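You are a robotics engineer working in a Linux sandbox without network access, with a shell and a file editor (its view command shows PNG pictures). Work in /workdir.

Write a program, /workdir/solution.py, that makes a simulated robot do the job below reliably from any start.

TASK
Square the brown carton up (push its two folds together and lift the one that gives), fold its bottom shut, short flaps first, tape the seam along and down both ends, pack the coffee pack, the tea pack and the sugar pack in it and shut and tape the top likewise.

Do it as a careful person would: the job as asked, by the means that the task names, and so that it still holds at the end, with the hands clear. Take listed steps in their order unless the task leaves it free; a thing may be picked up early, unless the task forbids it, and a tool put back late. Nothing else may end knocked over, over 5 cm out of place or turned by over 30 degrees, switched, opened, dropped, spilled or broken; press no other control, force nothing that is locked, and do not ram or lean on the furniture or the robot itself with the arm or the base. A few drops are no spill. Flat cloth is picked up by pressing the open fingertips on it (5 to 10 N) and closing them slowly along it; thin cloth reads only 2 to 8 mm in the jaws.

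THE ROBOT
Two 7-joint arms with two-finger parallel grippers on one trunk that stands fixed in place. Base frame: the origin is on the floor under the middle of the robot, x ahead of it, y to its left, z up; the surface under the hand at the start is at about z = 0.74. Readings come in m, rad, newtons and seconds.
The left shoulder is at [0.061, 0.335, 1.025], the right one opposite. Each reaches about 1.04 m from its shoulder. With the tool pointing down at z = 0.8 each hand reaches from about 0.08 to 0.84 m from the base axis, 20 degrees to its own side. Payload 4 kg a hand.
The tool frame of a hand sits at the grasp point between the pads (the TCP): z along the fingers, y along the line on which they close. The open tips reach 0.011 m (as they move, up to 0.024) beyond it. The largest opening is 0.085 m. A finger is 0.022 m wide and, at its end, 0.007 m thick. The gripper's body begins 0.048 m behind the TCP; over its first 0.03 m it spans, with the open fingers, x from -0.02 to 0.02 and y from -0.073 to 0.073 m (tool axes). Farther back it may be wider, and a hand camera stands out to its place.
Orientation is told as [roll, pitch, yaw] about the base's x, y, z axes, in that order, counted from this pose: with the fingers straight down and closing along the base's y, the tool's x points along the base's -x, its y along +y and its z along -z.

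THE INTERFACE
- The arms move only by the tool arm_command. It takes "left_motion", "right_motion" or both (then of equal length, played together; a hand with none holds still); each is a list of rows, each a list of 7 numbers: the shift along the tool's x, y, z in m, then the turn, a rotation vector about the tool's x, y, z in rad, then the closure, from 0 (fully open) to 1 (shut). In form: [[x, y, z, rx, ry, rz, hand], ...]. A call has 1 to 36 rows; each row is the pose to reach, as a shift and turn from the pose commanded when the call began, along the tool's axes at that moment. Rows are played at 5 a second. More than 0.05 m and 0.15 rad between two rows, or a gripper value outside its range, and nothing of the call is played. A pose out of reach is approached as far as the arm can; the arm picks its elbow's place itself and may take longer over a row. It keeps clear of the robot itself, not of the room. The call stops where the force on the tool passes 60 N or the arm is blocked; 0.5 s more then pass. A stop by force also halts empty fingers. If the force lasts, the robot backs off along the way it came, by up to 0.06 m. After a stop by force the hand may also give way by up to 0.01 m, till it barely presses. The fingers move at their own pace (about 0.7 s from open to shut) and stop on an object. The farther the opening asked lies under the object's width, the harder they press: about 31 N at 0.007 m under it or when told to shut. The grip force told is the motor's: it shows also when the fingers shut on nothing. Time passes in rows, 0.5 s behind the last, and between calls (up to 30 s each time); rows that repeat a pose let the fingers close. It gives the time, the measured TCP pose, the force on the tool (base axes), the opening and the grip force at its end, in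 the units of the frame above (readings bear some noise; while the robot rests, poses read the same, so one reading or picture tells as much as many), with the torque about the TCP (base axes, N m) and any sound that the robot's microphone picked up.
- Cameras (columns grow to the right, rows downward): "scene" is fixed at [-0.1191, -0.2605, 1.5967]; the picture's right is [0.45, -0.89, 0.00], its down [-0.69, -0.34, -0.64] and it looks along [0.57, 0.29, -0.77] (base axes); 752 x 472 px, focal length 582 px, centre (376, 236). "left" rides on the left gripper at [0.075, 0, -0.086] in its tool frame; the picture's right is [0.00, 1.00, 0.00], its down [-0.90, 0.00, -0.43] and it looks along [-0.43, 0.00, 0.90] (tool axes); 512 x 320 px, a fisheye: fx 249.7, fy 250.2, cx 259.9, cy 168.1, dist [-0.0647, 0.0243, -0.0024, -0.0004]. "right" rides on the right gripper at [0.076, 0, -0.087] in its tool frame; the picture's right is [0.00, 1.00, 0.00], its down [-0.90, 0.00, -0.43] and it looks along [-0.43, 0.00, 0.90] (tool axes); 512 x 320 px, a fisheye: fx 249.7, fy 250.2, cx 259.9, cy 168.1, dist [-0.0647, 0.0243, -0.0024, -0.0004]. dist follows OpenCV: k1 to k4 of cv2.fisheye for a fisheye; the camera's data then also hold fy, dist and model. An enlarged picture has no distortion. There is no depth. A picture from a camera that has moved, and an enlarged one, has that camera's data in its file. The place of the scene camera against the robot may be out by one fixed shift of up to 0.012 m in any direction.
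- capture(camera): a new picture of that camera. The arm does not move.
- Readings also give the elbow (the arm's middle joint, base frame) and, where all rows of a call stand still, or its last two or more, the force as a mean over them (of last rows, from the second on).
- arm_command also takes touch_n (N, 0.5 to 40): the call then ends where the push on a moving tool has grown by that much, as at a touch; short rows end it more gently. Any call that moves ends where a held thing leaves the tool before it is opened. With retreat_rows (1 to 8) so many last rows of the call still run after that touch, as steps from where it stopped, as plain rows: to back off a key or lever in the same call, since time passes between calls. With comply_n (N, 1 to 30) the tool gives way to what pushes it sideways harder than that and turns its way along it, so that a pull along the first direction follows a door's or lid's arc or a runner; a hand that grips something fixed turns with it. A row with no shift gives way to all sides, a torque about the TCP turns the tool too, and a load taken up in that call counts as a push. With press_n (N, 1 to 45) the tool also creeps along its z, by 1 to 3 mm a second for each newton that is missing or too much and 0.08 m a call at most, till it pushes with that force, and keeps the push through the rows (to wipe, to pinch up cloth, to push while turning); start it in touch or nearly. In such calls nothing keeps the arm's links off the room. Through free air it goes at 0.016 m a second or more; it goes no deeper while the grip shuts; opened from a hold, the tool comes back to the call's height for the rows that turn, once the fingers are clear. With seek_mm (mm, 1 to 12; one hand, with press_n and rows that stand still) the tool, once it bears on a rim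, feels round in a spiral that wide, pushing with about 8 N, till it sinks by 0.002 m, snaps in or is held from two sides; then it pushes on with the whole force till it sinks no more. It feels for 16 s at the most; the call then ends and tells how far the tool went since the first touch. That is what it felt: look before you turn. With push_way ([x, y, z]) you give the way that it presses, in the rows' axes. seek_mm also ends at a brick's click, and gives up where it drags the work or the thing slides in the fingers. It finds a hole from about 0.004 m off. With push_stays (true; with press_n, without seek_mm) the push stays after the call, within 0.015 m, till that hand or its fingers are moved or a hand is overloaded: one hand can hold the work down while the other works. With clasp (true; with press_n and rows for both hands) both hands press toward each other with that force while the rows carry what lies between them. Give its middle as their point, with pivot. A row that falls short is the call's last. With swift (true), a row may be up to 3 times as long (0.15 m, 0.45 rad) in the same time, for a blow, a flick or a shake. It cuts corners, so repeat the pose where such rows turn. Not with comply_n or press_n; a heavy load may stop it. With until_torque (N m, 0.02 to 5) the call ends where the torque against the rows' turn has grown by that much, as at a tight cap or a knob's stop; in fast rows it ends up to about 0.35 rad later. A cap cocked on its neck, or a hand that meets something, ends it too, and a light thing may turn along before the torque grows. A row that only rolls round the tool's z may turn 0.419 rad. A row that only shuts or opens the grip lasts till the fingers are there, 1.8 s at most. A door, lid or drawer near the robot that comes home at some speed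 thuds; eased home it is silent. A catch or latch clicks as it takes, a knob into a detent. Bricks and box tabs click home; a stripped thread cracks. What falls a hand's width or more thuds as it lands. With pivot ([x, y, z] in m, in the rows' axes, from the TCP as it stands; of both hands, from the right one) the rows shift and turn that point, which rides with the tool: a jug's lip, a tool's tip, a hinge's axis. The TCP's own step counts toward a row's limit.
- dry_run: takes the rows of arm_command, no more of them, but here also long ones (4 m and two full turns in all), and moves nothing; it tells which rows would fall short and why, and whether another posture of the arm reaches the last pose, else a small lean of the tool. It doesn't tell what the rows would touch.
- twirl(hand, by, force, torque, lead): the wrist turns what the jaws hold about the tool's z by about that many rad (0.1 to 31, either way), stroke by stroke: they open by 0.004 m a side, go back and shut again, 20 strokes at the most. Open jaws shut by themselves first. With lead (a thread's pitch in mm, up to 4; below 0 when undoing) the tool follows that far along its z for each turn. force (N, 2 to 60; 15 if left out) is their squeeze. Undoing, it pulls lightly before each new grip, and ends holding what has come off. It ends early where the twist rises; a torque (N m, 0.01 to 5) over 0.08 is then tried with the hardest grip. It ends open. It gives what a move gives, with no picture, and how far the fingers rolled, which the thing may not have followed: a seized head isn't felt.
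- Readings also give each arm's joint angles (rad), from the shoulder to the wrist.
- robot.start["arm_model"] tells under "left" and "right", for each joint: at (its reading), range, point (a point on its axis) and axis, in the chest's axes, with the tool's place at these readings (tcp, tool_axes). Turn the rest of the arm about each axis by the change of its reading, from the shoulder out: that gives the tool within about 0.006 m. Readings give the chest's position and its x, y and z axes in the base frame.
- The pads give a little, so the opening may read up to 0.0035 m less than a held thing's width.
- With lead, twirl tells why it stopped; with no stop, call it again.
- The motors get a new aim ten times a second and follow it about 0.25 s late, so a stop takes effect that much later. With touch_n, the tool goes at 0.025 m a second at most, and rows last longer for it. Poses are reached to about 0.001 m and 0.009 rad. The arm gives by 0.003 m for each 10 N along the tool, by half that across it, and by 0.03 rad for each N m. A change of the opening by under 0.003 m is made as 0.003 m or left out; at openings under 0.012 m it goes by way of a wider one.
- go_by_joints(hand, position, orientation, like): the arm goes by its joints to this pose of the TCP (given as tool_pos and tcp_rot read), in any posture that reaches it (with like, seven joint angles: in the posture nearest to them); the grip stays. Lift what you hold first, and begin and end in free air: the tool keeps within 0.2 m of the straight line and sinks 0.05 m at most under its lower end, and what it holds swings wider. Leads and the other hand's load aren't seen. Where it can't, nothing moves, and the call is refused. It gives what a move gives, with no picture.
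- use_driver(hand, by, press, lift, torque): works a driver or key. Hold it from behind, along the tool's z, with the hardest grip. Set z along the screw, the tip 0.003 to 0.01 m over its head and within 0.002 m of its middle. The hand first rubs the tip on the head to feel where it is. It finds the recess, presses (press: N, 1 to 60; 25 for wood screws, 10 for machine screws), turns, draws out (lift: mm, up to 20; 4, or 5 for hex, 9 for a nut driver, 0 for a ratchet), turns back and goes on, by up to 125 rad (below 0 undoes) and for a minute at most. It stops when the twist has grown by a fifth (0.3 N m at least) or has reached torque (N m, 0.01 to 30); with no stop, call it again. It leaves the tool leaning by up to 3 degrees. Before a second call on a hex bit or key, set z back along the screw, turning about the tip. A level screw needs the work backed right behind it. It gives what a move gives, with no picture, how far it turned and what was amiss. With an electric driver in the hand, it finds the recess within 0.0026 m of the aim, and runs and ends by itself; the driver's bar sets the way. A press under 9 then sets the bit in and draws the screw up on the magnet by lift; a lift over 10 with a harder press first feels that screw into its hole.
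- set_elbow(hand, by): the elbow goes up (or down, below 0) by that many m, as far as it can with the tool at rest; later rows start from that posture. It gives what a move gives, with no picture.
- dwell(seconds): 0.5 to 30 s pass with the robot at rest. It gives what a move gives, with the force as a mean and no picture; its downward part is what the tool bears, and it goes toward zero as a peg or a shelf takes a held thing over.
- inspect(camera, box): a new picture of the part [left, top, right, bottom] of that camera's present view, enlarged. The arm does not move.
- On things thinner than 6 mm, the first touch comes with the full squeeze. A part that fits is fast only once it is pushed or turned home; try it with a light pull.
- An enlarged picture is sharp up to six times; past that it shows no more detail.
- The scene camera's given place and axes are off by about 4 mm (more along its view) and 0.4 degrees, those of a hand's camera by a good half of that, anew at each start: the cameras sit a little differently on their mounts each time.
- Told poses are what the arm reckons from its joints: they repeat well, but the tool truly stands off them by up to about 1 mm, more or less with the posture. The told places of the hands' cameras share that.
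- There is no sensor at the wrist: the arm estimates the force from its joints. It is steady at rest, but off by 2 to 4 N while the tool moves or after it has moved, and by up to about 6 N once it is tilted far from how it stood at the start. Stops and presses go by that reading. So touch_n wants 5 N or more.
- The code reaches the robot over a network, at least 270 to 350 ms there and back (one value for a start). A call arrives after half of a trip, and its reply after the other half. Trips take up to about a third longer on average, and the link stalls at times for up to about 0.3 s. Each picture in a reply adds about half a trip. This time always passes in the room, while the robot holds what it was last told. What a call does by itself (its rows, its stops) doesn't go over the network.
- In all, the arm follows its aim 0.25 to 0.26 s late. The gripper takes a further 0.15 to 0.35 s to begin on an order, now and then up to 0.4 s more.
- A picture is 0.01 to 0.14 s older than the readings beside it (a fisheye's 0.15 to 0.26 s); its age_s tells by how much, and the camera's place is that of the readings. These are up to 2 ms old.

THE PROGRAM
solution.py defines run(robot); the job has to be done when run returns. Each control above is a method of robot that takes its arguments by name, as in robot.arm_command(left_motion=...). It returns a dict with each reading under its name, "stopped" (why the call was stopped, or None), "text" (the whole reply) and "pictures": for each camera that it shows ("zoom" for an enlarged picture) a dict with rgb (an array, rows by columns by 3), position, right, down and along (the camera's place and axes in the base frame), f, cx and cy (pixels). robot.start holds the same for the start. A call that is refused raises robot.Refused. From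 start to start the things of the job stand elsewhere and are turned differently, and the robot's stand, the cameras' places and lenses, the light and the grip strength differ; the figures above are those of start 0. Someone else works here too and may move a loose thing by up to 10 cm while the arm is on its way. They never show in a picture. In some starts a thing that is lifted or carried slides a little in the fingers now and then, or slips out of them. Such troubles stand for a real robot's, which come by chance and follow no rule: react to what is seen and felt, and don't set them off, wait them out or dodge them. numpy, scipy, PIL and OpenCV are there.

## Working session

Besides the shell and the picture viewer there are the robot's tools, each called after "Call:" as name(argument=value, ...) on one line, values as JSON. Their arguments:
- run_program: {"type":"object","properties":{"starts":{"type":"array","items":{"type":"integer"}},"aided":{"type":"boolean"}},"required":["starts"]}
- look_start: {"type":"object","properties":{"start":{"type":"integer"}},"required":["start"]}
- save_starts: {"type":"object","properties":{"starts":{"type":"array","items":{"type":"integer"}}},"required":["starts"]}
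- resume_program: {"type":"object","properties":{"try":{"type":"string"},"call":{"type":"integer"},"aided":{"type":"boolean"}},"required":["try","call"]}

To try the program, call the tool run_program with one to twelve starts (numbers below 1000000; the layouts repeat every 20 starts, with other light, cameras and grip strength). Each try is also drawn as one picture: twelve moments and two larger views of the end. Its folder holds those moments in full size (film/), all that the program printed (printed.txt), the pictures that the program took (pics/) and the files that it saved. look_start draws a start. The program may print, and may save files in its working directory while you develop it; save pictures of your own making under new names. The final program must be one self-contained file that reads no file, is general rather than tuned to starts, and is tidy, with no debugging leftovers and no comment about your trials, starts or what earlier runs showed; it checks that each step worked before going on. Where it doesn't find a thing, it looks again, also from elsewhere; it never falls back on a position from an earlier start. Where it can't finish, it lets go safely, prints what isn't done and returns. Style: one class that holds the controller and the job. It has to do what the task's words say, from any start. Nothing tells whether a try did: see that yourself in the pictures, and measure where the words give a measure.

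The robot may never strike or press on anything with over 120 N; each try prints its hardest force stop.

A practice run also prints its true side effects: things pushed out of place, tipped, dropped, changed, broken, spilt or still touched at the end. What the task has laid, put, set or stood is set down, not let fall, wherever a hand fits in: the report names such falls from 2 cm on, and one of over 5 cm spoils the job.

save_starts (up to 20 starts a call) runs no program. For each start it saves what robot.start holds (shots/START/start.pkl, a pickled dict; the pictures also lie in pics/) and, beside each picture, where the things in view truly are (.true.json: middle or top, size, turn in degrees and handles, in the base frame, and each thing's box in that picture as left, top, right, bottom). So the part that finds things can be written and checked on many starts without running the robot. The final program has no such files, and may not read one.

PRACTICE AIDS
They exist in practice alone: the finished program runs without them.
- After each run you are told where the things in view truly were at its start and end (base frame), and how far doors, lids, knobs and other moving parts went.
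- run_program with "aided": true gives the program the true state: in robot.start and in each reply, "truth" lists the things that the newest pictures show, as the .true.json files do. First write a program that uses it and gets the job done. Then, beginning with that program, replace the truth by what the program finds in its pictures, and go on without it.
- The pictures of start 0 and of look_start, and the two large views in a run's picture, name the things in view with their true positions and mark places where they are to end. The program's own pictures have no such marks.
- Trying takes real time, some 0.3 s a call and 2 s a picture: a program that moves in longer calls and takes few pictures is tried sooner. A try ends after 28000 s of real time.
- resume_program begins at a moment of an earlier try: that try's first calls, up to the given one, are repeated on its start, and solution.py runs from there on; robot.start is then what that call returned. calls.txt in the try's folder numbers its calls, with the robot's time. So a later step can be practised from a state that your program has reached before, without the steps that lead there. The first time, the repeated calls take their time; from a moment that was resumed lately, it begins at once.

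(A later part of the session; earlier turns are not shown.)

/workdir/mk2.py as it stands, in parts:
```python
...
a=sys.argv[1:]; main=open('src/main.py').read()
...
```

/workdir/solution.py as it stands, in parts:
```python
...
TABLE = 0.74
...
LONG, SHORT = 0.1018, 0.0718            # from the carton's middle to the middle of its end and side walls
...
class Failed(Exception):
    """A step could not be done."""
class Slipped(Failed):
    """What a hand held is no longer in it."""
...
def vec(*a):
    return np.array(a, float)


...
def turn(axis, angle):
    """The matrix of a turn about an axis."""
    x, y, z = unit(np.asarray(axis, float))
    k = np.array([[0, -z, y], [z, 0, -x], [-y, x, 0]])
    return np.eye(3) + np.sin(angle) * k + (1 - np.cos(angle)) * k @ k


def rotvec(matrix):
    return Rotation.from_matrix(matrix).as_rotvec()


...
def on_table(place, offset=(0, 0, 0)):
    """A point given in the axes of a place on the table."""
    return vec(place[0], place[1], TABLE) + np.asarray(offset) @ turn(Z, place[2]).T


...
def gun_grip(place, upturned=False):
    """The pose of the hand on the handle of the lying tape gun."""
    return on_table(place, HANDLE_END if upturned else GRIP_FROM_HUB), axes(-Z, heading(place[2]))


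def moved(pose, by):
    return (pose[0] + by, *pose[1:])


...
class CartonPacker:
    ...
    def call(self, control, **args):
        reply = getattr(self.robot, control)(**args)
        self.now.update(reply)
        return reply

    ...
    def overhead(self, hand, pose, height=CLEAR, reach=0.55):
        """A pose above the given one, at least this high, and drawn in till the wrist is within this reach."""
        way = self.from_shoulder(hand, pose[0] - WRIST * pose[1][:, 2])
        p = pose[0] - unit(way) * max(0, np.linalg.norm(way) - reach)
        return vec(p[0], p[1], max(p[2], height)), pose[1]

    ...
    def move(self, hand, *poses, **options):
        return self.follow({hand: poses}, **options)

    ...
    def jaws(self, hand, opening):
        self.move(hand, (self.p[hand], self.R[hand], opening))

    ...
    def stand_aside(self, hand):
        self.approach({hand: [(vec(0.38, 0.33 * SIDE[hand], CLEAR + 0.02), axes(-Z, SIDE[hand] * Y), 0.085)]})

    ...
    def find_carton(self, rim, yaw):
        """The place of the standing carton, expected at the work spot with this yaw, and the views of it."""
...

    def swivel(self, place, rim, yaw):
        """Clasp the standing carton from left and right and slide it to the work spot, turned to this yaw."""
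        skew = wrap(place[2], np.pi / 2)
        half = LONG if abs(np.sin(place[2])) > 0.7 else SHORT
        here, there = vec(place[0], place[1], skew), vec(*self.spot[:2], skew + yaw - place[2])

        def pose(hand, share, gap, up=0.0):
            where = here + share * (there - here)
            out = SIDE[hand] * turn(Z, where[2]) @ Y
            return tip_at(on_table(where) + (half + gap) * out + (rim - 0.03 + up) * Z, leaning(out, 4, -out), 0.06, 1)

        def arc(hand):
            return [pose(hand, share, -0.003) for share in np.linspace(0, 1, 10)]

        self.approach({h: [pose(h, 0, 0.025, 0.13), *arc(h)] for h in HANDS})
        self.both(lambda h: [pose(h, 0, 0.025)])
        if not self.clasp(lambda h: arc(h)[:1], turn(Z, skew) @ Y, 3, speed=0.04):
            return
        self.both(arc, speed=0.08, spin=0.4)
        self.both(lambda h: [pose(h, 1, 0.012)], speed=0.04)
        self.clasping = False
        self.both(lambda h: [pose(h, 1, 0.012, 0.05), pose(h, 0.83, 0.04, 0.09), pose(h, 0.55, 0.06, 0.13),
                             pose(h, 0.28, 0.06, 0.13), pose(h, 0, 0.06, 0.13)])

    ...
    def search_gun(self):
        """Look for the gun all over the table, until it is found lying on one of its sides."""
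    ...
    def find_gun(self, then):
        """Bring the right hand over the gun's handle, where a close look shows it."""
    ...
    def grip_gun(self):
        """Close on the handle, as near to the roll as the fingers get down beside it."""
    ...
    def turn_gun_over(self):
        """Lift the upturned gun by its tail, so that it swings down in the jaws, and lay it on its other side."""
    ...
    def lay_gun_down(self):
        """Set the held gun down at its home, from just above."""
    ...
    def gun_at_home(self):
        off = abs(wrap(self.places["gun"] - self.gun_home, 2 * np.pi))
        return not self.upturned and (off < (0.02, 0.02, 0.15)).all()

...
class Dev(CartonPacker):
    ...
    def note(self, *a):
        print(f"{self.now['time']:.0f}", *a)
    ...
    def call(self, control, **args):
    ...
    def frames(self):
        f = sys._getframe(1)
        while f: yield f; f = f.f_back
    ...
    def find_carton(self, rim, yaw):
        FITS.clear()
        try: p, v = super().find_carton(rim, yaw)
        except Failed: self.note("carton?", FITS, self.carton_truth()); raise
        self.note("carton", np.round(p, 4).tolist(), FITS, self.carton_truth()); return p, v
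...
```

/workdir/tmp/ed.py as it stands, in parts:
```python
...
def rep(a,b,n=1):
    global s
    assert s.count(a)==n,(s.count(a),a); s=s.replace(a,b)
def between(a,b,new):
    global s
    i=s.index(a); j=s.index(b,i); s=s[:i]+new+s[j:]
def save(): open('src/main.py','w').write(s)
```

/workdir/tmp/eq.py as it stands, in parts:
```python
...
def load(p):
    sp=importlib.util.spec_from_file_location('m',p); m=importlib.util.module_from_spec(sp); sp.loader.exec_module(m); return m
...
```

```bash
cd /workdir && sed -n 1180,1545p src/main.py
```

```text
                self.shift("left", -0.003 * Z, speed=0.02)
            self.move("right", pose("right", -20))
            self.move("right", *fold("right"), speed=0.05)
            self.move("left", pin(0.095), pose("left", -20, 0.05), pose("left", -20), speed=0.1)
            self.move("left", *fold("left"), speed=0.05)
        else:
            self.approach(routes)
            self.both(lambda h: [pose(h, -20)])
            self.both(fold, speed=0.05)
        self.call("dwell", seconds=4)
        shut = all(self.force(hand)[2] < 25 for hand in HANDS)
        self.spread(0.02, 0.05, speed=0.05)
        if not shut:
            raise Failed("the long flaps do not lie flat")

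    def shut(self, rim, packed):
        """Fold the upper four flaps shut, the short ones first."""
        for _ in range(3):
            place = self.settle(rim, np.pi / 2)
            self.fold_short(place, rim, 108 if packed else 158)
            if self.short_flaps_down(place, rim):
                return self.fold_long(self.quarter_turn(self.settle(rim, np.pi / 2), rim), rim, packed)
        raise Failed("the short flaps do not stay down")

    def turn_upright(self):
        """Turn the carton over till it stands with no tape on top; one that gets away onto its side is turned on."""
        outlines = {"standing": block(2 * SHORT, 2 * LONG, 0.175), "lying": block(0.175, 2 * LONG, 2 * SHORT)}
        shape = place = None
        for _ in range(4):
            if shape == "lying":
                self.roll_over(place - 0.012 * X, 0.0735, 0.0755, 225, 135, 20)
            else:
                self.roll_over(self.settle(BOTTOM_RIM, np.pi / 2), 0.10, 0.0755, 205, 25, 30)
            shape, place = self.carton_shape(outlines, vec(*self.spot[:2], 0))
            if shape != "lying":
                place, self.views = self.find_carton(TOP_RIM, np.pi / 2)
                if not self.taped(place, BOTTOM_RIM)[0]:
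                    return
        raise Failed("the carton could not be turned over")

    # ---- the tape gun

    def hub_in_hand(self):
        """Where the hub of the held gun is, in the axes of the hand."""
        view, (p, R), step = self.look("right"), self.measured("right"), 0.0005
        plane = HUB + step * np.dstack([*np.mgrid[-100:100, -100:100], np.zeros((200, 200))])
        red = sample(view, tint(view, "red"), p + plane @ R.T) > 0.5
        rims = cv2.findContours(morph(red, cv2.MORPH_OPEN, 5), cv2.RETR_EXTERNAL, cv2.CHAIN_APPROX_NONE)[0]
        if not rims:
            return np.full(3, np.inf)
        (column, row), radius = cv2.minEnclosingCircle(max(rims, key=cv2.contourArea))
        camera = (view["position"] - p) @ R
        return camera + (plane[0, 0] + step * vec(row, column, 0) - camera) * HUB_RADIUS / (radius * step)

    def seated(self, pose):
        """The hand's pose that puts the gun where it would be at this pose had it not slid in the jaws."""
        pitch = 0.9 * self.slid[2] / HUB[0]
        R = pose[1] @ turn(Y, pitch)
        return pose[0] - (self.slid[0] + pitch * HUB[2]) * R[:, 0], R

    def swing(self):
        """Poses that turn the gun from lying at its home to upright beside the carton, its nose just over the table."""
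        start = gun_grip(self.gun_home)[0]
        end, poses = self.spot + vec(0.02, -0.33, 0), []
        for share, pitch in ((0, 0), (0.25, 3), (0.5, 10), (0.7, 22), (0.85, 38), (0.95, 55), (1, 72), (1, 90)):
            nose = heading(self.gun_home[2] * (1 - share) - share * np.pi / 2)
            R = axes(-Z, nose) @ turn(Y, -rad(pitch))
            height = TABLE + np.interp(pitch, [55, 72], [0.006, 0.02]) - (GUN_CORNERS @ R[2]).min()
            poses.append((vec(*(start + share * (end - start))[:2], height), R))
        return poses

    def lay_gun_over(self, outline, place, slope):
        """Take a gun that does not lie flat by its handle, draw it clear of the carton and lay it on a side."""
        p, nose = on_table(place, outline[:, 0].mean(0) - 0.005 * Z), heading(place[2])
        R, height = leaning(-nose, 15 - slope / 2, nose), (p[2] - TABLE) * Z
        foot, tip = self.spot - 0.3 * Y - 0.09 * nose, turn(nose, np.copysign(rad(50), nose @ vec(1, -0.5, 0)))
        drawn, tipped = (foot + height + 0.01 * Z, R), (foot + tip @ height + 0.025 * Z, tip @ R)
        self.approach({"right": [(p - 0.15 * R[:, 2], R, 0.07), (p, R), drawn, tipped]})
        self.move("right", (p, R), touch_n=10)
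        self.jaws("right", 0.01)
        on_edge = self.opening("right") > HANDLE_WIDTH + 0.005
        self.move("right", (p + 0.01 * Z, R), drawn, tipped if on_edge else (foot + 0.045 * Z, R), spin=0.3, touch_n=20)
        self.jaws("right", 0.05)
        self.shift("right", -0.1 * self.R["right"][:, 2], speed=0.05)

    def search_gun(self):
        """Look for the gun all over the table, until it is found lying on one of its sides."""
        def tried(stance):
            outline = handle_outline(*stance)
            place = best_place(views, "red", outline, 0.03, self.bench & ~self.footprint("coffee", 0.03), np.pi)[0]
            return rating(views, [tint(view, "red") for view in views], outline, place), outline, place, stance[0]

        for x, wider in 2 * SWEEPS:
            views = self.sweep(x, wider)
            self.stand_aside("left")
            score, outline, place, slope = max(map(tried, GUN_STANCES), key=lambda t: t[0])
            if slope <= 0 and self.find("gun", views):
                return
            if score > 1.2:
                self.lay_gun_over(outline, place, slope)
        self.search("gun")

    def find_gun(self, then):
        """Bring the right hand over the gun's handle, where a close look shows it."""
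        for _ in range(4):
            expected = self.places["gun"]
            over = self.overhead("right", gun_grip(expected), TABLE + 0.2, 0.67)
            self.approach({"right": [(*over, 0.05), gun_grip(expected, self.upturned), *then]})
            if not self.look_closely("right", "gun"):
                self.search_gun()
            elif (abs(wrap(self.places["gun"] - expected, 2 * np.pi)) < (0.012, 0.012, 0.15)).all():
                return
        raise Failed("the tape gun could not be reached")

    def grip_gun(self):
        """Close on the handle, as near to the roll as the fingers get down beside it."""
        p, R = gun_grip(self.places["gun"], self.upturned)
        self.move("right", (p + 0.1 * Z, R))
        for back in (0, 0.003, 0.006):
            grip = (p - back * R[:, 0], R)
            self.move("right", moved(grip, 0.055 * Z))
            if not self.move("right", grip, touch_n=12):
                break
        if self.p["right"][2] > p[2] + 0.004 or not self.grip("right", HANDLE_WIDTH):
            raise Slipped("the tape gun is not in the jaws")
        self.seat, self.slid = self.hub_in_hand() - back * X, np.zeros(3)

    def turn_gun_over(self):
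        """Lift the upturned gun by its tail, so that it swings down in the jaws, and lay it on its other side."""
        length, over = 0.275, vec(self.spot[0], self.spot[1] - 0.26, TABLE)

        def pose(back, height, lean):
            return over - back * Y + height * Z, leaning(-Y, lean, -Y)

        p, R = gun_grip(self.places["gun"], True)
        height = 0.33 if p[1] < self.spot[1] - 0.1 else 0.5
        ways = [[(over - 0.07 * Y + height * Z, axes(-Z, heading(yaw))) for yaw in yaws]
                for yaws in np.linspace(self.places["gun"][2], (-np.pi / 2, 3 * np.pi / 2), 5).T]
        turning = min(ways, key=lambda poses: self.posture("right", [(p, R), *poses])[1])
        self.find_gun([*turning, pose(0, 0.3, 50)])
        self.grip_gun()
        self.jaws("right", HANDLE_WIDTH - 0.003)
        self.move("right", (p + 0.25 * Z, R), self.overhead("right", (p, R), TABLE + height), *turning, speed=0.12)
        self.jaws("right", 0.01)
        self.move("right", pose(0.07, 0.33, 0), pose(0, 0.3, 50), speed=0.1, spin=0.5)
        self.feel("right", pose(0, 0.17, 50), 7)
        height = self.p["right"][2] - TABLE
        steep = np.arcsin(min(height / length, 0.99))
        arc = [pose(length * (np.cos(a) - np.cos(steep)), 0.027 + (height - 0.027) * np.sin(a) / np.sin(steep),
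                    np.interp(a, [0.2, 0.8], [0, 50])) for a in np.linspace(steep, 0, 9)]
        self.move("right", *arc[:-1], speed=0.06, spin=0.4)
        self.move("right", arc[-1], touch_n=10)
        self.release("right", 0.05)
        self.shift("right", 0.1 * Z)
        self.search_gun()

    def gun_slid(self):
        """Note how the gun has moved in the jaws, and tell how far; beyond measure if its hub is out of sight."""
        slid = self.hub_in_hand() - self.seat
        if not abs(slid[1]) < 0.01:
            return np.inf
        self.slid = np.clip(slid, -0.02, 0.02)
        return abs(self.slid).max()

    def swing_home(self):
        """Swing the gun from beside the carton to its home; if it has slid far out, feel for the table first."""
        swing = self.swing()
        if self.gun_slid() > FAR_SLID:
            p, R = swing[-1]
            self.move("right", (vec(p[0], p[1], self.p["right"][2]), R), speed=0.1)
            self.feel("right", (p - 0.03 * Z, R), 8)
            self.slid = (self.p["right"][2] - p[2] + 0.02) * X
            swing = [self.seated(pose) for pose in swing]
        self.move("right", *swing[::-1], speed=0.12, spin=0.5)

    def lay_gun_down(self):
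        """Set the held gun down at its home, from just above."""
        self.gun_slid()
        grip = self.seated(gun_grip(self.gun_home))
        self.feel("right", moved(grip, -0.012 * Z), 10)
        self.release("right", 0.05)
        self.move("right", moved(grip, 0.17 * Z))
        self.places["gun"] = self.gun_home

    def gun_at_home(self):
        off = abs(wrap(self.places["gun"] - self.gun_home, 2 * np.pi))
        return not self.upturned and (off < (0.02, 0.02, 0.15)).all()

    def bring_gun_home(self):
        """Find a gun that got away and lay it back where it was."""
        home = gun_grip(self.gun_home)
        self.search_gun()
        for _ in range(5):
            if self.upturned:
                self.turn_gun_over()
                continue
            self.find_gun([home])
            if self.gun_at_home():
                return
            up = Z * (0.02 if abs(wrap(self.places["gun"][2] - self.gun_home[2], 2 * np.pi)) < 0.6 else 0.2)
            self.grip_gun()
            lifted = self.p["right"] + up, self.R["right"]
            self.move("right", lifted, moved(home, up), moved(home, 0.02 * Z), speed=0.15)
            self.lay_gun_down()
        raise Failed("the tape gun could not be put back")

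    def tape(self, rim, end, misses):
        """Lay one strip up the far end wall and along the seam, and note whether it ran unbroken.

        With each miss so far, the roller is pressed harder and the gun may have slid more in the jaws.
        """
        def hold(up):
            """The left fingertips on both long flaps, at the near end of the seam."""
            return tip_at(on_table(place, vec(-0.06, 0, rim + up)), leaning(-X, 25, X), 0.06, -1)

        def gun(x, up, y=0.0):
            """The gun upright, its roller at a point measured from the middle of the seam."""
            R = turn(Z, place[2]) @ axes(Y, -Z)
            return self.seated((on_table(place, vec(x, y, rim + up)) - R @ ROLLER, R))

        def roll_to(x):
            """Roll along the seam under a steady press; tell if the tape held and the roller ran freely."""
            p, R, along = self.p["right"], self.R["right"], heading(place[2])
            ahead = (x - (p + R @ ROLLER - on_table(place)) @ along) * along
            self.move("right", *[(p, R)] * 5, (p + ahead, R), speed=0.03, press_n=press, push_way=(-Z @ R).tolist())
            return "snap" not in self.heard and self.opening("right") < HANDLE_WIDTH + 0.002

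        def begin_strip():
            """Roll up the far wall and over its edge, deeper if the jaws are weak; tell if the tape is being drawn."""
            wall = np.interp(self.now["right_grip_force"], [20, 28], [0.097, 0.102]) - 0.001 * misses
            self.move("left", hold(-0.0055), speed=0.05)
            self.move("right", gun(0.119, -0.062), gun(wall, -0.052), gun(wall, -0.042), speed=0.02)
            self.heard = []
            self.move("right", gun(wall, 0.005), gun(wall, 0.016 + 0.8 * (0.102 - wall)), gun(0.092, 0.012), speed=0.02)
            return "rip" in self.heard and roll_to(0.03)

        def finish_strip():
            """Roll on to the near end as the left hand makes way, then draw the gun off and tip it to cut the tape."""
            self.move("left", hold(0.03), moved(hold(0.12), 0.22 * Y))
            self.strips[end] = roll_to(-0.088) and self.heard.count("rip") >= 6
            p, R = gun(-0.075, 0.09)
            self.move("right", gun(-0.088, 0.03), (p, turn(Y, rad(20)) @ R), speed=0.1)
            self.move("right", gun(-0.05, 0.035, -0.08), gun(-0.03, 0.0, -0.15), swing[-1], speed=0.2)

        def back_out():
            """Take the gun away by the far end, the left hand still on the flaps; low, unless it hangs far out."""
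            self.shift("right", 0.025 * Z, speed=0.05)
            firm = self.gun_slid() < FAR_SLID
            up = self.p["right"][2] - gun(0, 0)[0][2]
            down = low + 0.01 if firm else up
            self.move("right", gun(0.13, up), gun(0.13, down), gun(0.13, down, -0.13), speed=0.1)

        place, swing, self.slid = self.settle(rim, 0), self.swing(), np.zeros(3)
        low, leeway = 0.035 - rim, 0.007 + 0.002 * misses
        self.find_gun([*swing, gun(0.13, low), gun(-0.09, 0.01)])
        if not self.gun_at_home():
            raise Slipped("the tape gun is not at its place")
        self.approach({"left": [hold(0.1), hold(0)]})
        self.grip_gun()
        self.move("left", hold(0.06), hold(-0.0055), speed=0.05)
        if not 3 < self.force("left")[2] < 25:
            raise Failed("the flaps do not lie flat under the hand")
        self.move("right", *swing, speed=0.12, spin=0.5)
        if self.gun_slid() < leeway:
            self.move("right", gun(0.13, low, -0.13), gun(0.13, low), gun(0.13, -0.062), speed=0.12)
            self.call("dwell", seconds=0.5)
            press = float(np.clip(14 + misses / 2 + self.force("right")[2], 8, 22))     # about 10 N on the seam
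            if self.gun_slid() < leeway and begin_strip():
                finish_strip()
            else:
                back_out()
        self.swing_home()
        self.lay_gun_down()
        if not (self.look_closely("right", "gun") and self.gun_at_home()):
            raise Slipped("the tape gun is not at its place")

    def taped(self, place, rim):
        """Whether tape shows all along the seam, and for each hand whether it does on the end wall that it faces."""
        def redder(view, points):
            across = np.array([0, 0.008, -0.008, 0.045, -0.045, 0.052, -0.052])[:, None] * Y
            colour = sample(view, view["colour"], on_table(place, np.array(points)[:, None] + across))
            redness = colour[..., 0] / (colour[..., 1] + 1e-6)
            return redness[:, :3].mean(1) > 1.07 * redness[:, 3:].mean(1)

        seam = np.any([redder(view, [vec(x, 0, rim) for x in np.linspace(-0.08, 0.08, 11)]) for view in self.views], 0)
        ends = {hand: redder(view, [vec(SIDE[hand] * LONG, 0, rim - down) for down in (0.012, 0.022, 0.032)])
                for hand, view in zip(HANDS, self.views)}
        return seam.all(), {hand: end.sum() >= 2 for hand, end in ends.items()}

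    def lay_strip(self, rim, end):
        """Get one whole strip laid from the far end, and the gun back to its home."""
        for misses in range(7):
            try:
                if self.places["gun"] is None:
                    self.bring_gun_home()
                if not self.strips[end]:
                    self.tape(rim, end, misses)
                if self.strips[end]:
                    return
            except Slipped as reason:
                print(f"The hands look for the tape gun, because {reason}.")
                self.release("right", 0.06)
                self.places["gun"] = None
        raise Failed("no unbroken strip of tape could be laid")

    def seal(self, rim):
        """Tape the seam from each end wall in turn, until it is covered and taped down both."""
        self.strips = [False, False]
        leaving = "left" if self.sense() > 0 else "right"
        for attempt in range(6):
            end = attempt % 2
            if not self.strips[end]:
                self.lay_strip(rim, end)
            place = self.quarter_turn(self.settle(rim, 0), rim)
            seam, ends = self.taped(place, rim)
            self.strips[end] = ends[leaving] and seam
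            if all(self.strips) and all(ends.values()):
                return
            self.swivel(place, rim, (1 + self.sense()) * np.pi / 2)
        raise Failed("the tape does not cover the seam and both ends")

    # ---- the job

    def steps(self):
        return [("find the things", self.survey),
                ("make room for the carton", self.make_room),
                ("square the carton up", self.square_up),
                ("fold the bottom shut", lambda: self.shut(BOTTOM_RIM, False)),
                ("tape the bottom", lambda: self.seal(BOTTOM_RIM)),
                ("turn the carton upright", self.turn_upright),
                ("pack the coffee, the tea and the sugar", self.fill),
                ("fold the top shut", lambda: self.shut(TOP_RIM, True)),
                ("tape the top", lambda: self.seal(TOP_RIM))]

    def let_go(self):
        """Set down whatever the hands hold and take them out of the way."""
        if self.clasping:
            self.spread(0, -0.12, touch_n=8)
            apart = 0.03 * unit(self.p["left"] - self.p["right"])
            self.both(lambda h: [(self.p[h] + SIDE[h] * apart, self.R[h])], speed=0.04)
        for hand in HANDS:
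            if self.held[hand]:
                upright = axes(-Z, np.cross(Z, self.R[hand][:, 1]))
                self.feel(hand, (vec(*self.p[hand][:2], TABLE + 0.02), upright), 8)
                self.release(hand, self.opening(hand) + 0.012)
        self.rise(*HANDS)

    def run(self):
        """Go through the steps; whatever goes wrong, say what is left and let go."""
        steps = self.steps()
        try:
            while steps:
                steps[0][1]()
                print("Done:", steps.pop(0)[0])
        except Exception as reason:
            print(f"Stopped, because {reason}. Not done:", "; ".join(name for name, _ in steps))
        try:
            self.let_go()
        except Exception as reason:
            print(f"The hands could not be taken clear, because {reason}.")


def run(robot):
    CartonPacker(robot).run()
```

```bash
cd /workdir && cat src/dev.py mk2.py && cat lg.py | head -40 && ls runs | tail -15 && ls runs/077_start347 && tail -40 runs/077_start347/printed.txt
```

```text
# ======== development only ========
import pickle, base64, zlib, sys, time as _time
_fit = fit
FITS = []
def fit(*a):
    r = _fit(*a); FITS.append(round(float(r[1]), 2)); return r

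class Dev(CartonPacker):
    def __init__(self, robot):
        if STATE:
            S = pickle.loads(zlib.decompress(base64.b64decode(STATE)))
            robot.start = dict(robot.start, arm_model=S["model"]); robot.start.setdefault("chest position", S["chest"])
        super().__init__(robot)
        self.T, self.shots, self.depth = {}, [], 0
        if STATE:
            self.__dict__.update(S); self.g = {h: self.opening(h) for h in HANDS}
        for n in PACKS: self.stances.setdefault(n, (*PACKS[n][1], 0))
        if STATE and self.gun_home is None and "gun" in self.places: self.gun_home = self.places["gun"]
    def note(self, *a):
        print(f"{self.now['time']:.0f}", *a)
    def st(self, hand):
        L = self.now
        return f"{hand[0]}{np.round(L[hand+'_tool_pos'],4).tolist()} F{L[hand+'_force']} w{L[hand+'_gripper_width']}"
    def call(self, control, **args):
        who = [f.f_code.co_name for f in self.frames() if f.f_code.co_name not in ("call", "play", "follow", "move", "both", "shift", "<lambda>", "wrapper", "<listcomp>", "<genexpr>")][0]
        try:
            r = super().call(control, **args)
        except self.robot.Refused as e:
            self.note("REFUSED", who, control, args.get("hand"), str(e)[:200]); raise
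        if control == "capture":
            self.T.update({t["name"].replace("brown carton ", ""): t for t in r.get("truth", [])}); self.lastT = r.get("truth", [])
        else:
            hands = [h for h in HANDS if h + "_motion" in args or args.get("hand") == h] or HANDS
            extra = [l[:150] for l in r["text"].split("\n") if any(k in l for k in ("reach", "heard", "slid", "short"))]
            if r["stopped"]: extra.append("touch" if "as much as was asked" in r["stopped"] else "STOP " + r["stopped"][:110])
            if extra or who not in ("approach", "rise", "jaws", "spread"):
                self.note("  .", who, *[self.st(h) for h in hands], *(["! " + " | ".join(extra)] if extra else []))
        return r
    def frames(self):
        f = sys._getframe(1)
        while f: yield f; f = f.f_back
    def posture(self, hand, poses):
        q, cost = super().posture(hand, poses)
        if cost > 0.9 and sys._getframe(1).f_code.co_name == "approach": self.note("cost", hand, sys._getframe(2).f_code.co_name, np.round(q, 1), round(cost, 2))
        return q, cost
    def look(self, hand):
        v = super().look(hand)
        self.shots.append(dict(time=self.now["time"], view={k: x for k, x in v.items() if k != "colour"}, truth=getattr(self, "lastT", []), cast=self.cast[hand],
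                               who=[f.f_code.co_name for f in self.frames()][1:5]))
        return v
    def carton_truth(self):
        T = self.T; c = T.get("brown carton")
        if not c: return ""
        return f"true {c['centre']} {c['yaw']:.0f} " + " ".join(f"{''.join(w[0] for w in k.split())}={v['now']:.0f}" for k, v in sorted(T.items()) if abs(v.get("now", 0)) > 1.5)
    def find(self, name, views, *a):
        FITS.clear(); ok = super().find(name, views, *a); p = self.places.get(name); p = np.zeros(3) if p is None else p
        t = self.T.get({"gun": "red tape gun", "flat carton": "brown carton"}.get(name, name + " pack")); e = ""
        if t and ok:
            c, yaw = vec(*t["centre"]), rad(t["yaw"])
            if name == "gun": c = vec(*t["handles"][0]) + turn(Z, yaw) @ vec(0.131, 0.0265, 0)
            if name == "flat carton": c = c + 0.07 * heading(yaw); yaw += np.pi / 2
            e = f"err {np.round((p[:2]-c[:2])*1e3,1).tolist()} {np.degrees(wrap(p[2]-yaw)):.1f}"
        self.note("find", name + "(up)" * (name == "gun" and self.upturned), ok, np.round(p, 3).tolist(), sorted(FITS)[::-1][:4], e, *([self.stances[name], t and t["centre"][2]] if name in self.fallen else [])); return ok
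    def find_carton(self, rim, yaw):
        FITS.clear()
        try: p, v = super().find_carton(rim, yaw)
        except Failed: self.note("carton?", FITS, self.carton_truth()); raise
        self.note("carton", np.round(p, 4).tolist(), FITS, self.carton_truth()); return p, v
    def carton_shape(self, *a):
        FITS.clear(); r = super().carton_shape(*a); self.note("shape", r[0], np.round(r[1], 3).tolist(), max(FITS), self.carton_truth()); return r
    def look_at(self, place):
        self.T = {}; return super().look_at(place)
    def roll_over(self, place, *a):
        self.note("roll", np.round(place, 4).tolist(), FITS[-7:], self.carton_truth()); return super().roll_over(place, *a)
    def open_out(self, place, *a):
        self.note("open", np.round(place, 4).tolist(), a, FITS[-7:], self.carton_truth()); super().open_out(place, *a)
    def choose_spot(self):
        super().choose_spot(); self.note("spot", np.round(self.spot, 3), "edge", GRID[self.bench][:, 0].min().round(3), "left", GRID[self.bench][:, 1].max().round(3))
    def hub_in_hand(self):
        h = super().hub_in_hand(); self.note("hub", np.round(h * 1e3, 1), "T", np.round(vec(*self.now["right_ft_torque"]) @ self.R["right"], 2), "grip", self.now["right_grip_force"]); return h
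    def taped(self, *a):
        r = super().taped(*a); self.note("taped", bool(r[0]), {h: bool(e) for h, e in r[1].items()}); return r
    def stow(self, name):
        r = super().stow(name); self.note("stowed", name, r, FITS[-1:], self.T.get(name + " pack", {}).get("centre")); return r
    def grip(self, hand, width):
        r = super().grip(hand, width); self.note('grip', r, self.opening(hand), round(self.R[hand][2, 1], 2)); return r
    def nudge(self, name):
        self.note("NUDGE", name); super().nudge(name)
    def steps(self):
        def wrap_step(k, step):
            def wrapper():
                S = {n: v for n, v in self.__dict__.items() if n not in ("robot", "now", "shots", "views", "T", "lastT")}
                pickle.dump((self.now["time"], S), open(f"state{k}.pkl", "wb")); self.note("== step", k, f"cpu {_time.process_time():.0f}")
                step()
            return wrapper
        return [(n, wrap_step(k, s)) for k, (n, s) in enumerate(super().steps())][FIRST:LAST] + [("extra", lambda: extra(self))]

def run(robot):
    import io, contextlib
    job, out = Dev(robot), io.StringIO()
    try:
        with contextlib.redirect_stdout(out):
            job.run()
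    finally:
        open("log.txt", "w").write(out.getvalue())
        pickle.dump(job.shots, open("shots.pkl", "wb"))
        print("\n".join(l[:200] for l in out.getvalue().split("\n") if l.startswith(("Stopped", "The "))) or "all done")
"""mk2.py [run first [last]] | final"""
import os,sys,glob,pickle,base64,zlib,re
a=sys.argv[1:]; main=open('src/main.py').read()
if a[:1]==['final']:
    open('solution.py','w').write(main); sys.exit()
state=None; first=0; last=None
if a and a[0]!='-':
    d=sorted(glob.glob('runs/'+a[0]+'*'))[0]; first=int(a[1]); t,S=pickle.load(open(f'{d}/state{first}.pkl','rb'))
    state=base64.b64encode(zlib.compress(pickle.dumps(S))).decode()
    L=[l.split() for l in open(d+'/calls.txt') if l[0].isdigit()]
    print('resume',d,min(L,key=lambda l:abs(float(l[1])-t)),t)
if len(a)>2: last=int(a[2])
open('solution.py','w').write(main[:main.index('def run(robot):')]+open('src/dev.py').read()+(open(os.environ['X']).read() if 'X' in os.environ else '\ndef extra(self): pass\n')+f'\nSTATE={state!r}\nFIRST,LAST={first},{last}\n')
"""lg.py run [start [from to] [grep]] : compact view of dev logs"""
import sys,glob,re
a=sys.argv[1:]
ds=sorted(glob.glob(f'runs/{a[0]}*'+(f'_start{a[1]}' if len(a)>1 and a[1]!='-' else '')))
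for d in ds:
    L=open(d+'/log.txt').read().split('\n')
    L=[re.sub(r'STOP stopped in row \d+ \((\w)\w+ hand\): the held thing left the tool.*',r'left-tool(\1)',l).replace(', ',',').replace('  . ','') for l in L if l and not l.startswith('Done')]
    if len(a)>=4 and a[2][0].isdigit():
        t=0
        for l in L:
            if l[0].isdigit(): t=float(l.split()[0])
            if float(a[2])<=t<=float(a[3]) and (len(a)<5 or re.search(a[4],l)): print(l[:190])
    else:
        print('##',d[5:],L[-1].split()[0])
        pat=a[2] if len(a)>2 else r'^The|^Stopped|REFUSED|reach|STOP|thud|False|carton\?|cost .* ([2-9]\.|\d\d+\.)\d+$'
        for l in L:
            if re.search(pat,l): print('  ',l[:190])
074_start213
075_start213
076_start213
077_start215
077_start344
077_start345
077_start346
077_start347
077_start348
077_start349
077_start350
077_start351
077_start353
077_start355
077_start358
calls.txt
film
film.png
log.txt
pics
printed.txt
shots.pkl
solution.py
state0.pkl
state1.pkl
state2.pkl
state3.pkl
state4.pkl
The hands look for the tape gun, because the right hand lost what it held.
Stopped, because stopped in row 2 (right hand): the force on the tool passed its limit at 69 N (the readings are from after the stop); the commanded pose is now the measured one. Not done: tape the bo
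```

```bash
cd /workdir && tail -40 runs/077_start347/calls.txt | cut -c1-220; ls runs/077_start347/film runs/077_start347/pics | tail -40; cat tmp/x_far.py
```

```text
145 426.8 s go_by_joints
146 428.8 s go_by_joints
147 430.7 s arm_command
148 431.0 s capture
149 431.5 s capture
150 438.5 s go_by_joints
151 440.4 s arm_command
152 440.7 s capture
153 444.5 s go_by_joints
154 446.2 s arm_command
155 447.4 s arm_command
156 448.6 s arm_command
157 451.7 s arm_command
158 453.3 s arm_command
159 453.6 s capture
160 457.4 s arm_command
161 464.6 s arm_command
162 465.0 s capture
163 469.6 s arm_command
164 471.3 s arm_command
165 472.6 s arm_command
166 473.9 s arm_command
167 477.8 s go_by_joints
168 482.1 s go_by_joints
169 483.8 s arm_command
170 484.1 s capture
171 484.6 s capture
172 488.1 s go_by_joints
173 491.0 s go_by_joints
174 492.1 s arm_command
175 492.4 s capture
176 492.9 s capture
177 495.9 s go_by_joints
178 496.9 s arm_command
179 507.6 s go_by_joints
180 509.4 s arm_command
181 509.7 s capture
182 511.3 s arm_command
183 512.5 s arm_command
184 514.6 s arm_command
124_left.json
124_left.png
125_right.json
125_right.png
129_left.json
129_left.png
130_right.json
130_right.png
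146_left.json
146_left.png
147_right.json
147_right.png
153_left.json
153_left.png
154_right.json
154_right.png
169_left.json
169_left.png
170_right.json
170_right.png
183_left.json
183_left.png
184_right.json
184_right.png
188_right.json
188_right.png
195_right.json
195_right.png
199_right.json
199_right.png
207_left.json
207_left.png
208_right.json
208_right.png
213_left.json
213_left.png
214_right.json
214_right.png
219_right.json
219_right.png

def extra(self):
    for h in HANDS: self.resync(h)
    real, count = self.gun_slid, [0]
    def staged():
        count[0] += 1
        if count[0] == 2:      # behind the carton: stand the gun on its nose and take it again by its tail
            p, R = self.p["right"], self.R["right"]
            self.move("right", (p - 0.08 * Z, R), speed=0.1)
            self.feel("right", (p - 0.13 * Z, R), 6)
            self.held["right"] = 0
            self.jaws("right", 0.027)
            self.move("right", (self.p["right"] + 0.095 * Z, R), speed=0.15)
            self.jaws("right", 0.01); self.held["right"] = HANDLE_WIDTH
            self.move("right", (p, R), speed=0.1)
            self.note("STAGED")
        return real()
    self.gun_slid = staged
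    try: self.tape(BOTTOM_RIM, 0, 0)
    except Slipped: self.bring_gun_home()
    del self.gun_slid
    # stand the gun on its roll and nose beside the carton
    swing = self.swing(); self.find_gun(swing); self.grip_gun(); self.move("right", *swing, speed=0.12, spin=0.5)
    p, R = swing[-1]; R2 = R @ turn(Z, rad(38))
    p = p + vec(-0.05, 0.06, 0)
    self.move("right", (p, R), (p, R2), speed=0.1)
    self.feel("right", (p - 0.09 * Z, R2), 6)
    self.release("right", 0.05); self.shift("right", -0.09 * R2[:, 2], speed=0.05)
    self.note("STAGED 2")
    self.bring_gun_home()
    self.settle(BOTTOM_RIM, 0)
```

```bash
cd /workdir && python3 lg.py 077 347 430 520 && python3 v.py 077_start347 '' 3 1 -6: 2>&1 | tail -3; cat v.py
```

```text
431 carton [0.4836,-0.115,0.0016] [0.94,0.66,0.69,0.72,0.7,0.65] true [0.485,-0.187,0.861] 0 bbf=52 bw=90 fbf=52 lbf=89 lw=90 rbf=88
440 find gun True [0.717,-0.504,0.153] [1.0,0.21] err [2.2,-0.1] -0.3
447 grip_gun r[0.6524,-0.5415,0.8703] F[-1.1,-0.2,-1.3] w0.0499
449 grip_gun r[0.6517,-0.5418,0.8249] F[1.1,1.3,-0.7] w0.0499
452 grip_gun r[0.6524,-0.5409,0.769] F[-1.2,1.4,-1.5] w0.0499
453 grip True 0.022 0.0
453 hub [ 68.8 -25.  -25.6] T [-0.3  -0.45 -0.21] grip 21.7
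457 tape l[0.4258,-0.1166,0.9363] F[-1.7,-0.7,12.2] w0.0527
465 tape r[0.5051,-0.4465,0.9501] F[1.9,-3.9,-5.4] w0.022
465 hub [ 68.7 -25.  -22.1] T [-0.7  -0.32 -0.15] grip 21.9
470 tape r[0.6449,-0.1253,0.951] F[1.8,-2.1,-0.3] w0.0099 ! left-tool(r)
The hands look for the tape gun,because the right hand lost what it held.
473 rise l[0.4264,-0.1166,1.0303] F[0.3,1.7,0.3] w0.0583 r[0.6165,-0.1215,1.0385] F[2.2,-1.6,-0.4] w0.0605 ! left-tool(l)
497 find gun True [0.646,-0.165,-1.628] [0.71,0.23,0.19] err [-1.1,-2.1] -0.3
509 find gun True [0.645,-0.163,-1.619] [1.0,0.19] err [-1.3,0.4] 0.2
511 grip_gun r[0.6237,-0.0886,0.8985] F[-4.1,1.3,38.2] w0.0775
512 grip_gun r[0.6343,-0.089,0.9046] F[-0.6,-0.8,10.6] w0.0617 ! STOP stopped in row 2 (right hand): the force on the tool passed its limit at 69 N (the readings are from after the
Stopped,because stopped in row 2 (right hand): the force on the tool passed its limit at 69 N (the readings are from after the stop); the commanded pose is now the measured one. Not done: ta
['199_right.png', '207_left.png', '208_right.png', '213_left.png', '214_right.png', '219_right.png']
import sys,glob
from lib import *
d=sorted(glob.glob('runs/*'))[-1] if sys.argv[1]=='.' else glob.glob('runs/'+sys.argv[1]+'*')[0]
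f=[x for x in sorted(glob.glob(d+'/pics/*.png')) if not x.split('/')[-1].startswith('000')]
a=sys.argv[2:]+[None]*4
if a[0] and a[0]!='all': f=[x for x in f if any(k in x.split('/')[-1] for k in a[0].split(','))]
if a[3]: f=eval('f['+a[3]+']') if ':' in a[3] else [f[int(i)] for i in a[3].split(',')]
print([x.split('/')[-1] for x in f])
montage(f,int(a[1] or 3),'tmp/a.png',float(a[2] or 1))
```

View /workdir/tmp/a.png

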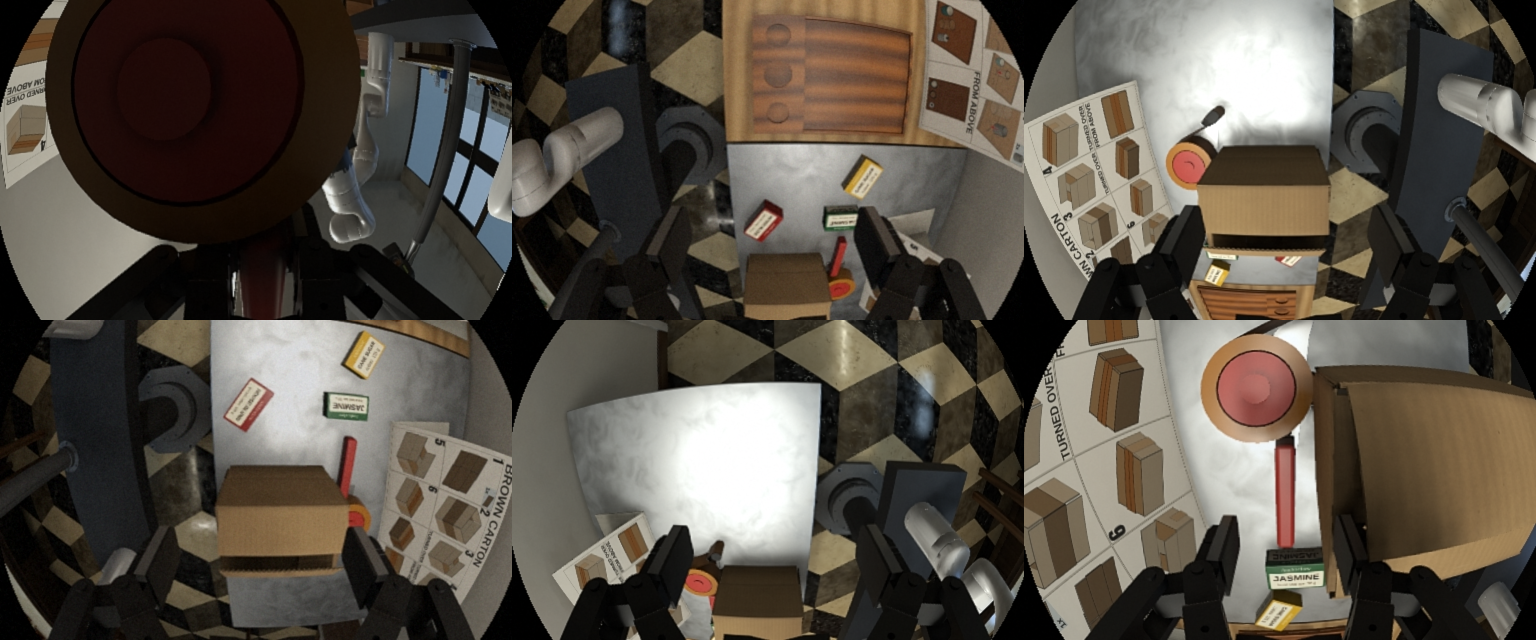

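```bash
cd /workdir && cat tmp/ed.py && python3 - <<'E'
import json,glob
for f in sorted(glob.glob('shots/7/pics/*scene*.true.json')):
    for t in json.load(open(f)) if isinstance(json.load(open(f)),list) else json.load(open(f)).values():
        print(str(t)[:260])
E
```

```text
s=open('src/main.py').read()
def rep(a,b,n=1):
    global s
    assert s.count(a)==n,(s.count(a),a); s=s.replace(a,b)
def between(a,b,new):
    global s
    i=s.index(a); j=s.index(b,i); s=s[:i]+new+s[j:]
def save(): open('src/main.py','w').write(s)
0.0
[{'name': 'brown carton', 'centre': [0.493, -0.123, 0.742], 'size': [0.2, 0.101, 0.004], 'yaw': -54.0, 'tilt': 0, 'foot_top_z': [0.74, 0.743]}, {'name': 'coffee pack', 'centre': [0.43, 0.086, 0.76], 'size': [0.09, 0.052, 0.04], 'yaw': -125.0, 'tilt': 0, 'foot_
```

```bash
cd /workdir && python3 - <<'E'
import json,glob
f=glob.glob('shots/7/pics/*scene*.true.json')[0]
d=json.load(open(f))
for k,v in d.items():
    if isinstance(v,list):
        for t in v: print(str(t)[:200])
E
python3 - <<'E'
exec(open('/workdir/tmp/ed.py').read().replace("'src/","'/workdir/src/"))
rep('''    def swivel(self, place, rim, yaw):
        """Clasp the standing carton from left and right and slide it to the work spot, turned to this yaw."""
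''','''    def swivel(self, place, rim, yaw, aside=0.0):
        """Clasp the standing carton and slide it to the work spot, or aside from that, turned to this yaw."""
''')
rep("vec(*self.spot[:2], skew + yaw - place[2])","vec(*(self.spot + aside)[:2], skew + yaw - place[2])")
rep('''            self.move("right", moved(grip, 0.055 * Z))
            if not self.move("right", grip, touch_n=12):
''','''            if not self.move("right", moved(grip, 0.055 * Z), grip, touch_n=12):
''')
between('    def bring_gun_home(self):','    def tape(self','''    def make_way_for_gun(self, rim):
        """Slide the carton away from a gun that lies too near to it for the hand to get down."""
        handle = gun_grip(self.places["gun"], self.upturned)[0]
        if np.linalg.norm(handle - self.spot) < 0.26:
            place = self.find_carton(rim, 0)[0]
            frame = turn(Z, place[2])
            off = ((handle - on_table(place)) @ frame)[:2]
            gaps = abs(off) - (LONG, SHORT)
            if gaps.max() < 0.08:
                away = -frame[:, gaps.argmax()] * np.sign(off[gaps.argmax()]) * (0.09 - gaps.max())
                self.swivel(place, rim, place[2], np.clip(on_table(place) + away - self.spot, -0.07, 0.07))
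            self.stand_aside("left")

    def bring_gun_home(self, rim):
        """Find a gun that got away and lay it back where it was; high over the carton, unless it is nearly there."""
        home = gun_grip(self.gun_home)
        self.search_gun()
        for _ in range(5):
            self.make_way_for_gun(rim)
            if self.upturned:
                self.turn_gun_over()
                continue
            self.find_gun([home])
            if self.gun_at_home():
                return
            self.grip_gun()
            here = self.p["right"], self.R["right"]
            way = [moved(here, 0.02 * Z), moved(home, 0.02 * Z)]
            if here[0][1] > self.spot[1] - 0.2 or np.linalg.norm(rotvec(here[1].T @ home[1])) > 0.6:
                way[1:1] = [moved(here, 0.2 * Z), *(self.overhead("right", at, TABLE + 0.3, 0.62) for at in (here, home)),
                            moved(home, 0.2 * Z)]
            self.move("right", *way, speed=0.15)
            self.lay_gun_down()
        raise Failed("the tape gun could not be put back")

''')
rep("self.bring_gun_home()","self.bring_gun_home(rim)")
save()
E
cd /workdir && python3 tmp/lint.py 120
cat > tmp/x_gdrop.py <<'E'

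def extra(self): pass
import random
_tape, _play = Dev.tape, Dev.play
def tape(self, rim, end, misses):
    if not hasattr(self, "rng"): self.rng = random.Random(int(abs(self.gun_home[0]) * 1e7) + SEED); self.drops = 0
    self.plan = None
    if misses == 0 and self.drops < DROPS:
        self.plan = self.rng.choice(KINDS), self.rng.random()
    try: _tape(self, rim, end, misses)
    finally: self.plan = None
def play(self, rows, options):
    plan = getattr(self, "plan", None)
    if plan and "right" in rows and self.held["right"]:
        names = [f.f_code.co_name for f in self.frames()]
        r = rows["right"]; a, b = self.p["right"], r[-1][0]
        kind = None
        if "swing_home" in names: kind = "home"
        elif "finish_strip" in names and "roll_to" not in names: kind = "off" if b[2] > a[2] else "back"
        elif "begin_strip" in names or "lay_gun_down" in names or "back_out" in names or "finish_strip" in names: kind = None
        elif len(r) > 5: kind = "swing" if a[2] < TABLE + 0.05 else "behind"
        if kind == plan[0]:
            k = max(1, int(len(r) * (0.3 + 0.7 * plan[1] if kind in ("swing", "off") else 0.7 * plan[1] if kind == "home" else plan[1])))
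            self.plan = None; self.drops += 1
            _play(self, {"right": r[:k]}, options)
            self.held["right"] = 0; self.jaws("right", 0.04); self.call("dwell", seconds=1)
            self.note("STAGED DROP", kind, k, len(r), np.round(self.p["right"] - self.spot, 3))
            raise Slipped("of a staged drop")
    return _play(self, rows, options)
Dev.tape, Dev.play = tape, play
for _n in ("lay_gun_over", "turn_gun_over", "make_way_for_gun", "bring_gun_home", "search_gun"):
    def _w(f, n=_n):
        def wrapper(self, *a):
            t = self.T.get("red tape gun", {})
            self.note(">>", n, *([round(a[2])] if n == "lay_gun_over" else []), *([t.get("handles"), t.get("yaw"), t.get("tilt")] if n != "bring_gun_home" and n != "search_gun" else []))
            return f(self, *a)
        return wrapper
    setattr(Dev, _n, _w(getattr(Dev, _n)))
SEED, DROPS, KINDS = 1, 4, ["swing", "behind", "behind", "behind", "off", "back", "back", "home"]
E
X=tmp/x_gdrop.py python3 mk2.py && python3 -c "import ast;ast.parse(open('solution.py').read())"
```

```text
{'name': 'brown carton', 'centre': [0.493, -0.123, 0.742], 'size': [0.2, 0.101, 0.004], 'yaw': -54.0, 'tilt': 0, 'foot_top_z': [0.74, 0.743]}
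{'name': 'coffee pack', 'centre': [0.43, 0.086, 0.76], 'size': [0.09, 0.052, 0.04], 'yaw': -125.0, 'tilt': 0, 'foot_top_z': [0.74, 0.78], 'box': [278, 150, 335, 209]}
{'name': 'brown carton inside', 'top': [0.456, -0.149, 0.813], 'size': [0.188, 0.128], 'yaw': -54.0}
{'name': 'tea pack', 'centre': [0.608, 0.074, 0.759], 'size': [0.085, 0.05, 0.038], 'yaw': 173.0, 'tilt': 0, 'foot_top_z': [0.74, 0.778], 'box': [391, 156, 433, 191]}
{'name': 'sugar pack', 'centre': [0.652, 0.199, 0.756], 'size': [0.088, 0.054, 0.032], 'yaw': 62.0, 'tilt': 0, 'foot_top_z': [0.74, 0.772]}
{'name': 'brown carton back bottom flap', 'centre': [0.504, -0.287, 0.751], 'handles': [[0.5, -0.33, 0.751]], 'moves': 'turns', 'axis': [0.58, -0.81, 0.0], 'pivot': [0.533, -0.267, 0.751], 'now': 0.0,
{'name': 'brown carton right bottom flap', 'centre': [0.524, -0.31, 0.744], 'handles': [[0.489, -0.307, 0.743]], 'moves': 'turns', 'axis': [-0.58, 0.81, -0.03], 'pivot': [0.553, -0.289, 0.744], 'now':
{'name': 'brown carton back wall', 'centre': [0.574, -0.237, 0.751], 'moves': 'turns', 'axis': [-0.81, -0.58, 0.0], 'pivot': [0.632, -0.319, 0.749], 'now': 178.0, 'shut_open': [90.0, 0.0], 'box': [365
{'name': 'brown carton right wall', 'centre': [0.591, -0.262, 0.744], 'moves': 'turns', 'axis': [-0.81, -0.58, 0.0], 'pivot': [0.551, -0.205, 0.743], 'now': 2.0, 'shut_open': [90.0, 0.0], 'box': [492,
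{'name': 'brown carton right top flap', 'centre': [0.658, -0.214, 0.744], 'handles': [[0.681, -0.198, 0.744]], 'moves': 'turns', 'axis': [0.58, -0.81, 0.03], 'pivot': [0.629, -0.235, 0.744], 'now': -0
{'name': 'brown carton back top flap', 'centre': [0.644, -0.187, 0.751], 'handles': [[0.666, -0.171, 0.751]], 'moves': 'turns', 'axis': [-0.58, 0.81, 0.0], 'pivot': [0.615, -0.208, 0.751], 'now': 0.0,
{'name': 'brown carton front bottom flap', 'centre': [0.422, -0.173, 0.742], 'handles': [[0.381, -0.163, 0.742]], 'moves': 'turns', 'axis': [-0.58, 0.81, 0.0], 'pivot': [0.451, -0.153, 0.742], 'now': 
{'name': 'brown carton left bottom flap', 'centre': [0.408, -0.147, 0.748], 'handles': [[0.399, -0.181, 0.749]], 'moves': 'turns', 'axis': [0.58, -0.81, 0.03], 'pivot': [0.437, -0.126, 0.748], 'now': 
{'name': 'brown carton left wall', 'centre': [0.475, -0.099, 0.748], 'moves': 'turns', 'axis': [-0.81, -0.58, 0.0], 'pivot': [0.516, -0.156, 0.749], 'now': 2.0, 'shut_open': [90.0, 0.0], 'box': [297, 
{'name': 'red tape gun', 'centre': [0.68, -0.52, 0.769], 'size': [0.307, 0.125, 0.058], 'yaw': 9.0, 'tilt': 0, 'foot_top_z': [0.74, 0.798], 'handles': [[0.59, -0.551, 0.769]], 'box': [611, 442, 718, 4
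{'name': 'brown carton front top flap', 'centre': [0.563, -0.073, 0.742], 'handles': [[0.585, -0.057, 0.742]], 'moves': 'turns', 'axis': [0.58, -0.81, 0.0], 'pivot': [0.534, -0.094, 0.742], 'now': 0.0
unused __init__
store only []
no doc: [('vec', 1), ('unit', 1), ('rotvec', 1), ('heading', 1), ('wrap', 1), ('moved', 1), ('closure', 1), ('morph', 1), ('run', 1), ('__init__', 22), ('call', 3), ('measured', 2), ('opening', 1), ('force', 1), ('move', 1), ('shift', 1), ('jaws', 1), ('release', 2), ('stand_aside', 1), ('look', 1), ('in_carton', 1), ('gun_at_home', 2), ('steps', 9)]
long Counter({120: 1}) 1560
1396 122                 way[1:1] = [moved(here, 0.2 * Z), *(self.overhead("right", at, TABLE + 0.3, 0.62) for at in (here, home)),
```

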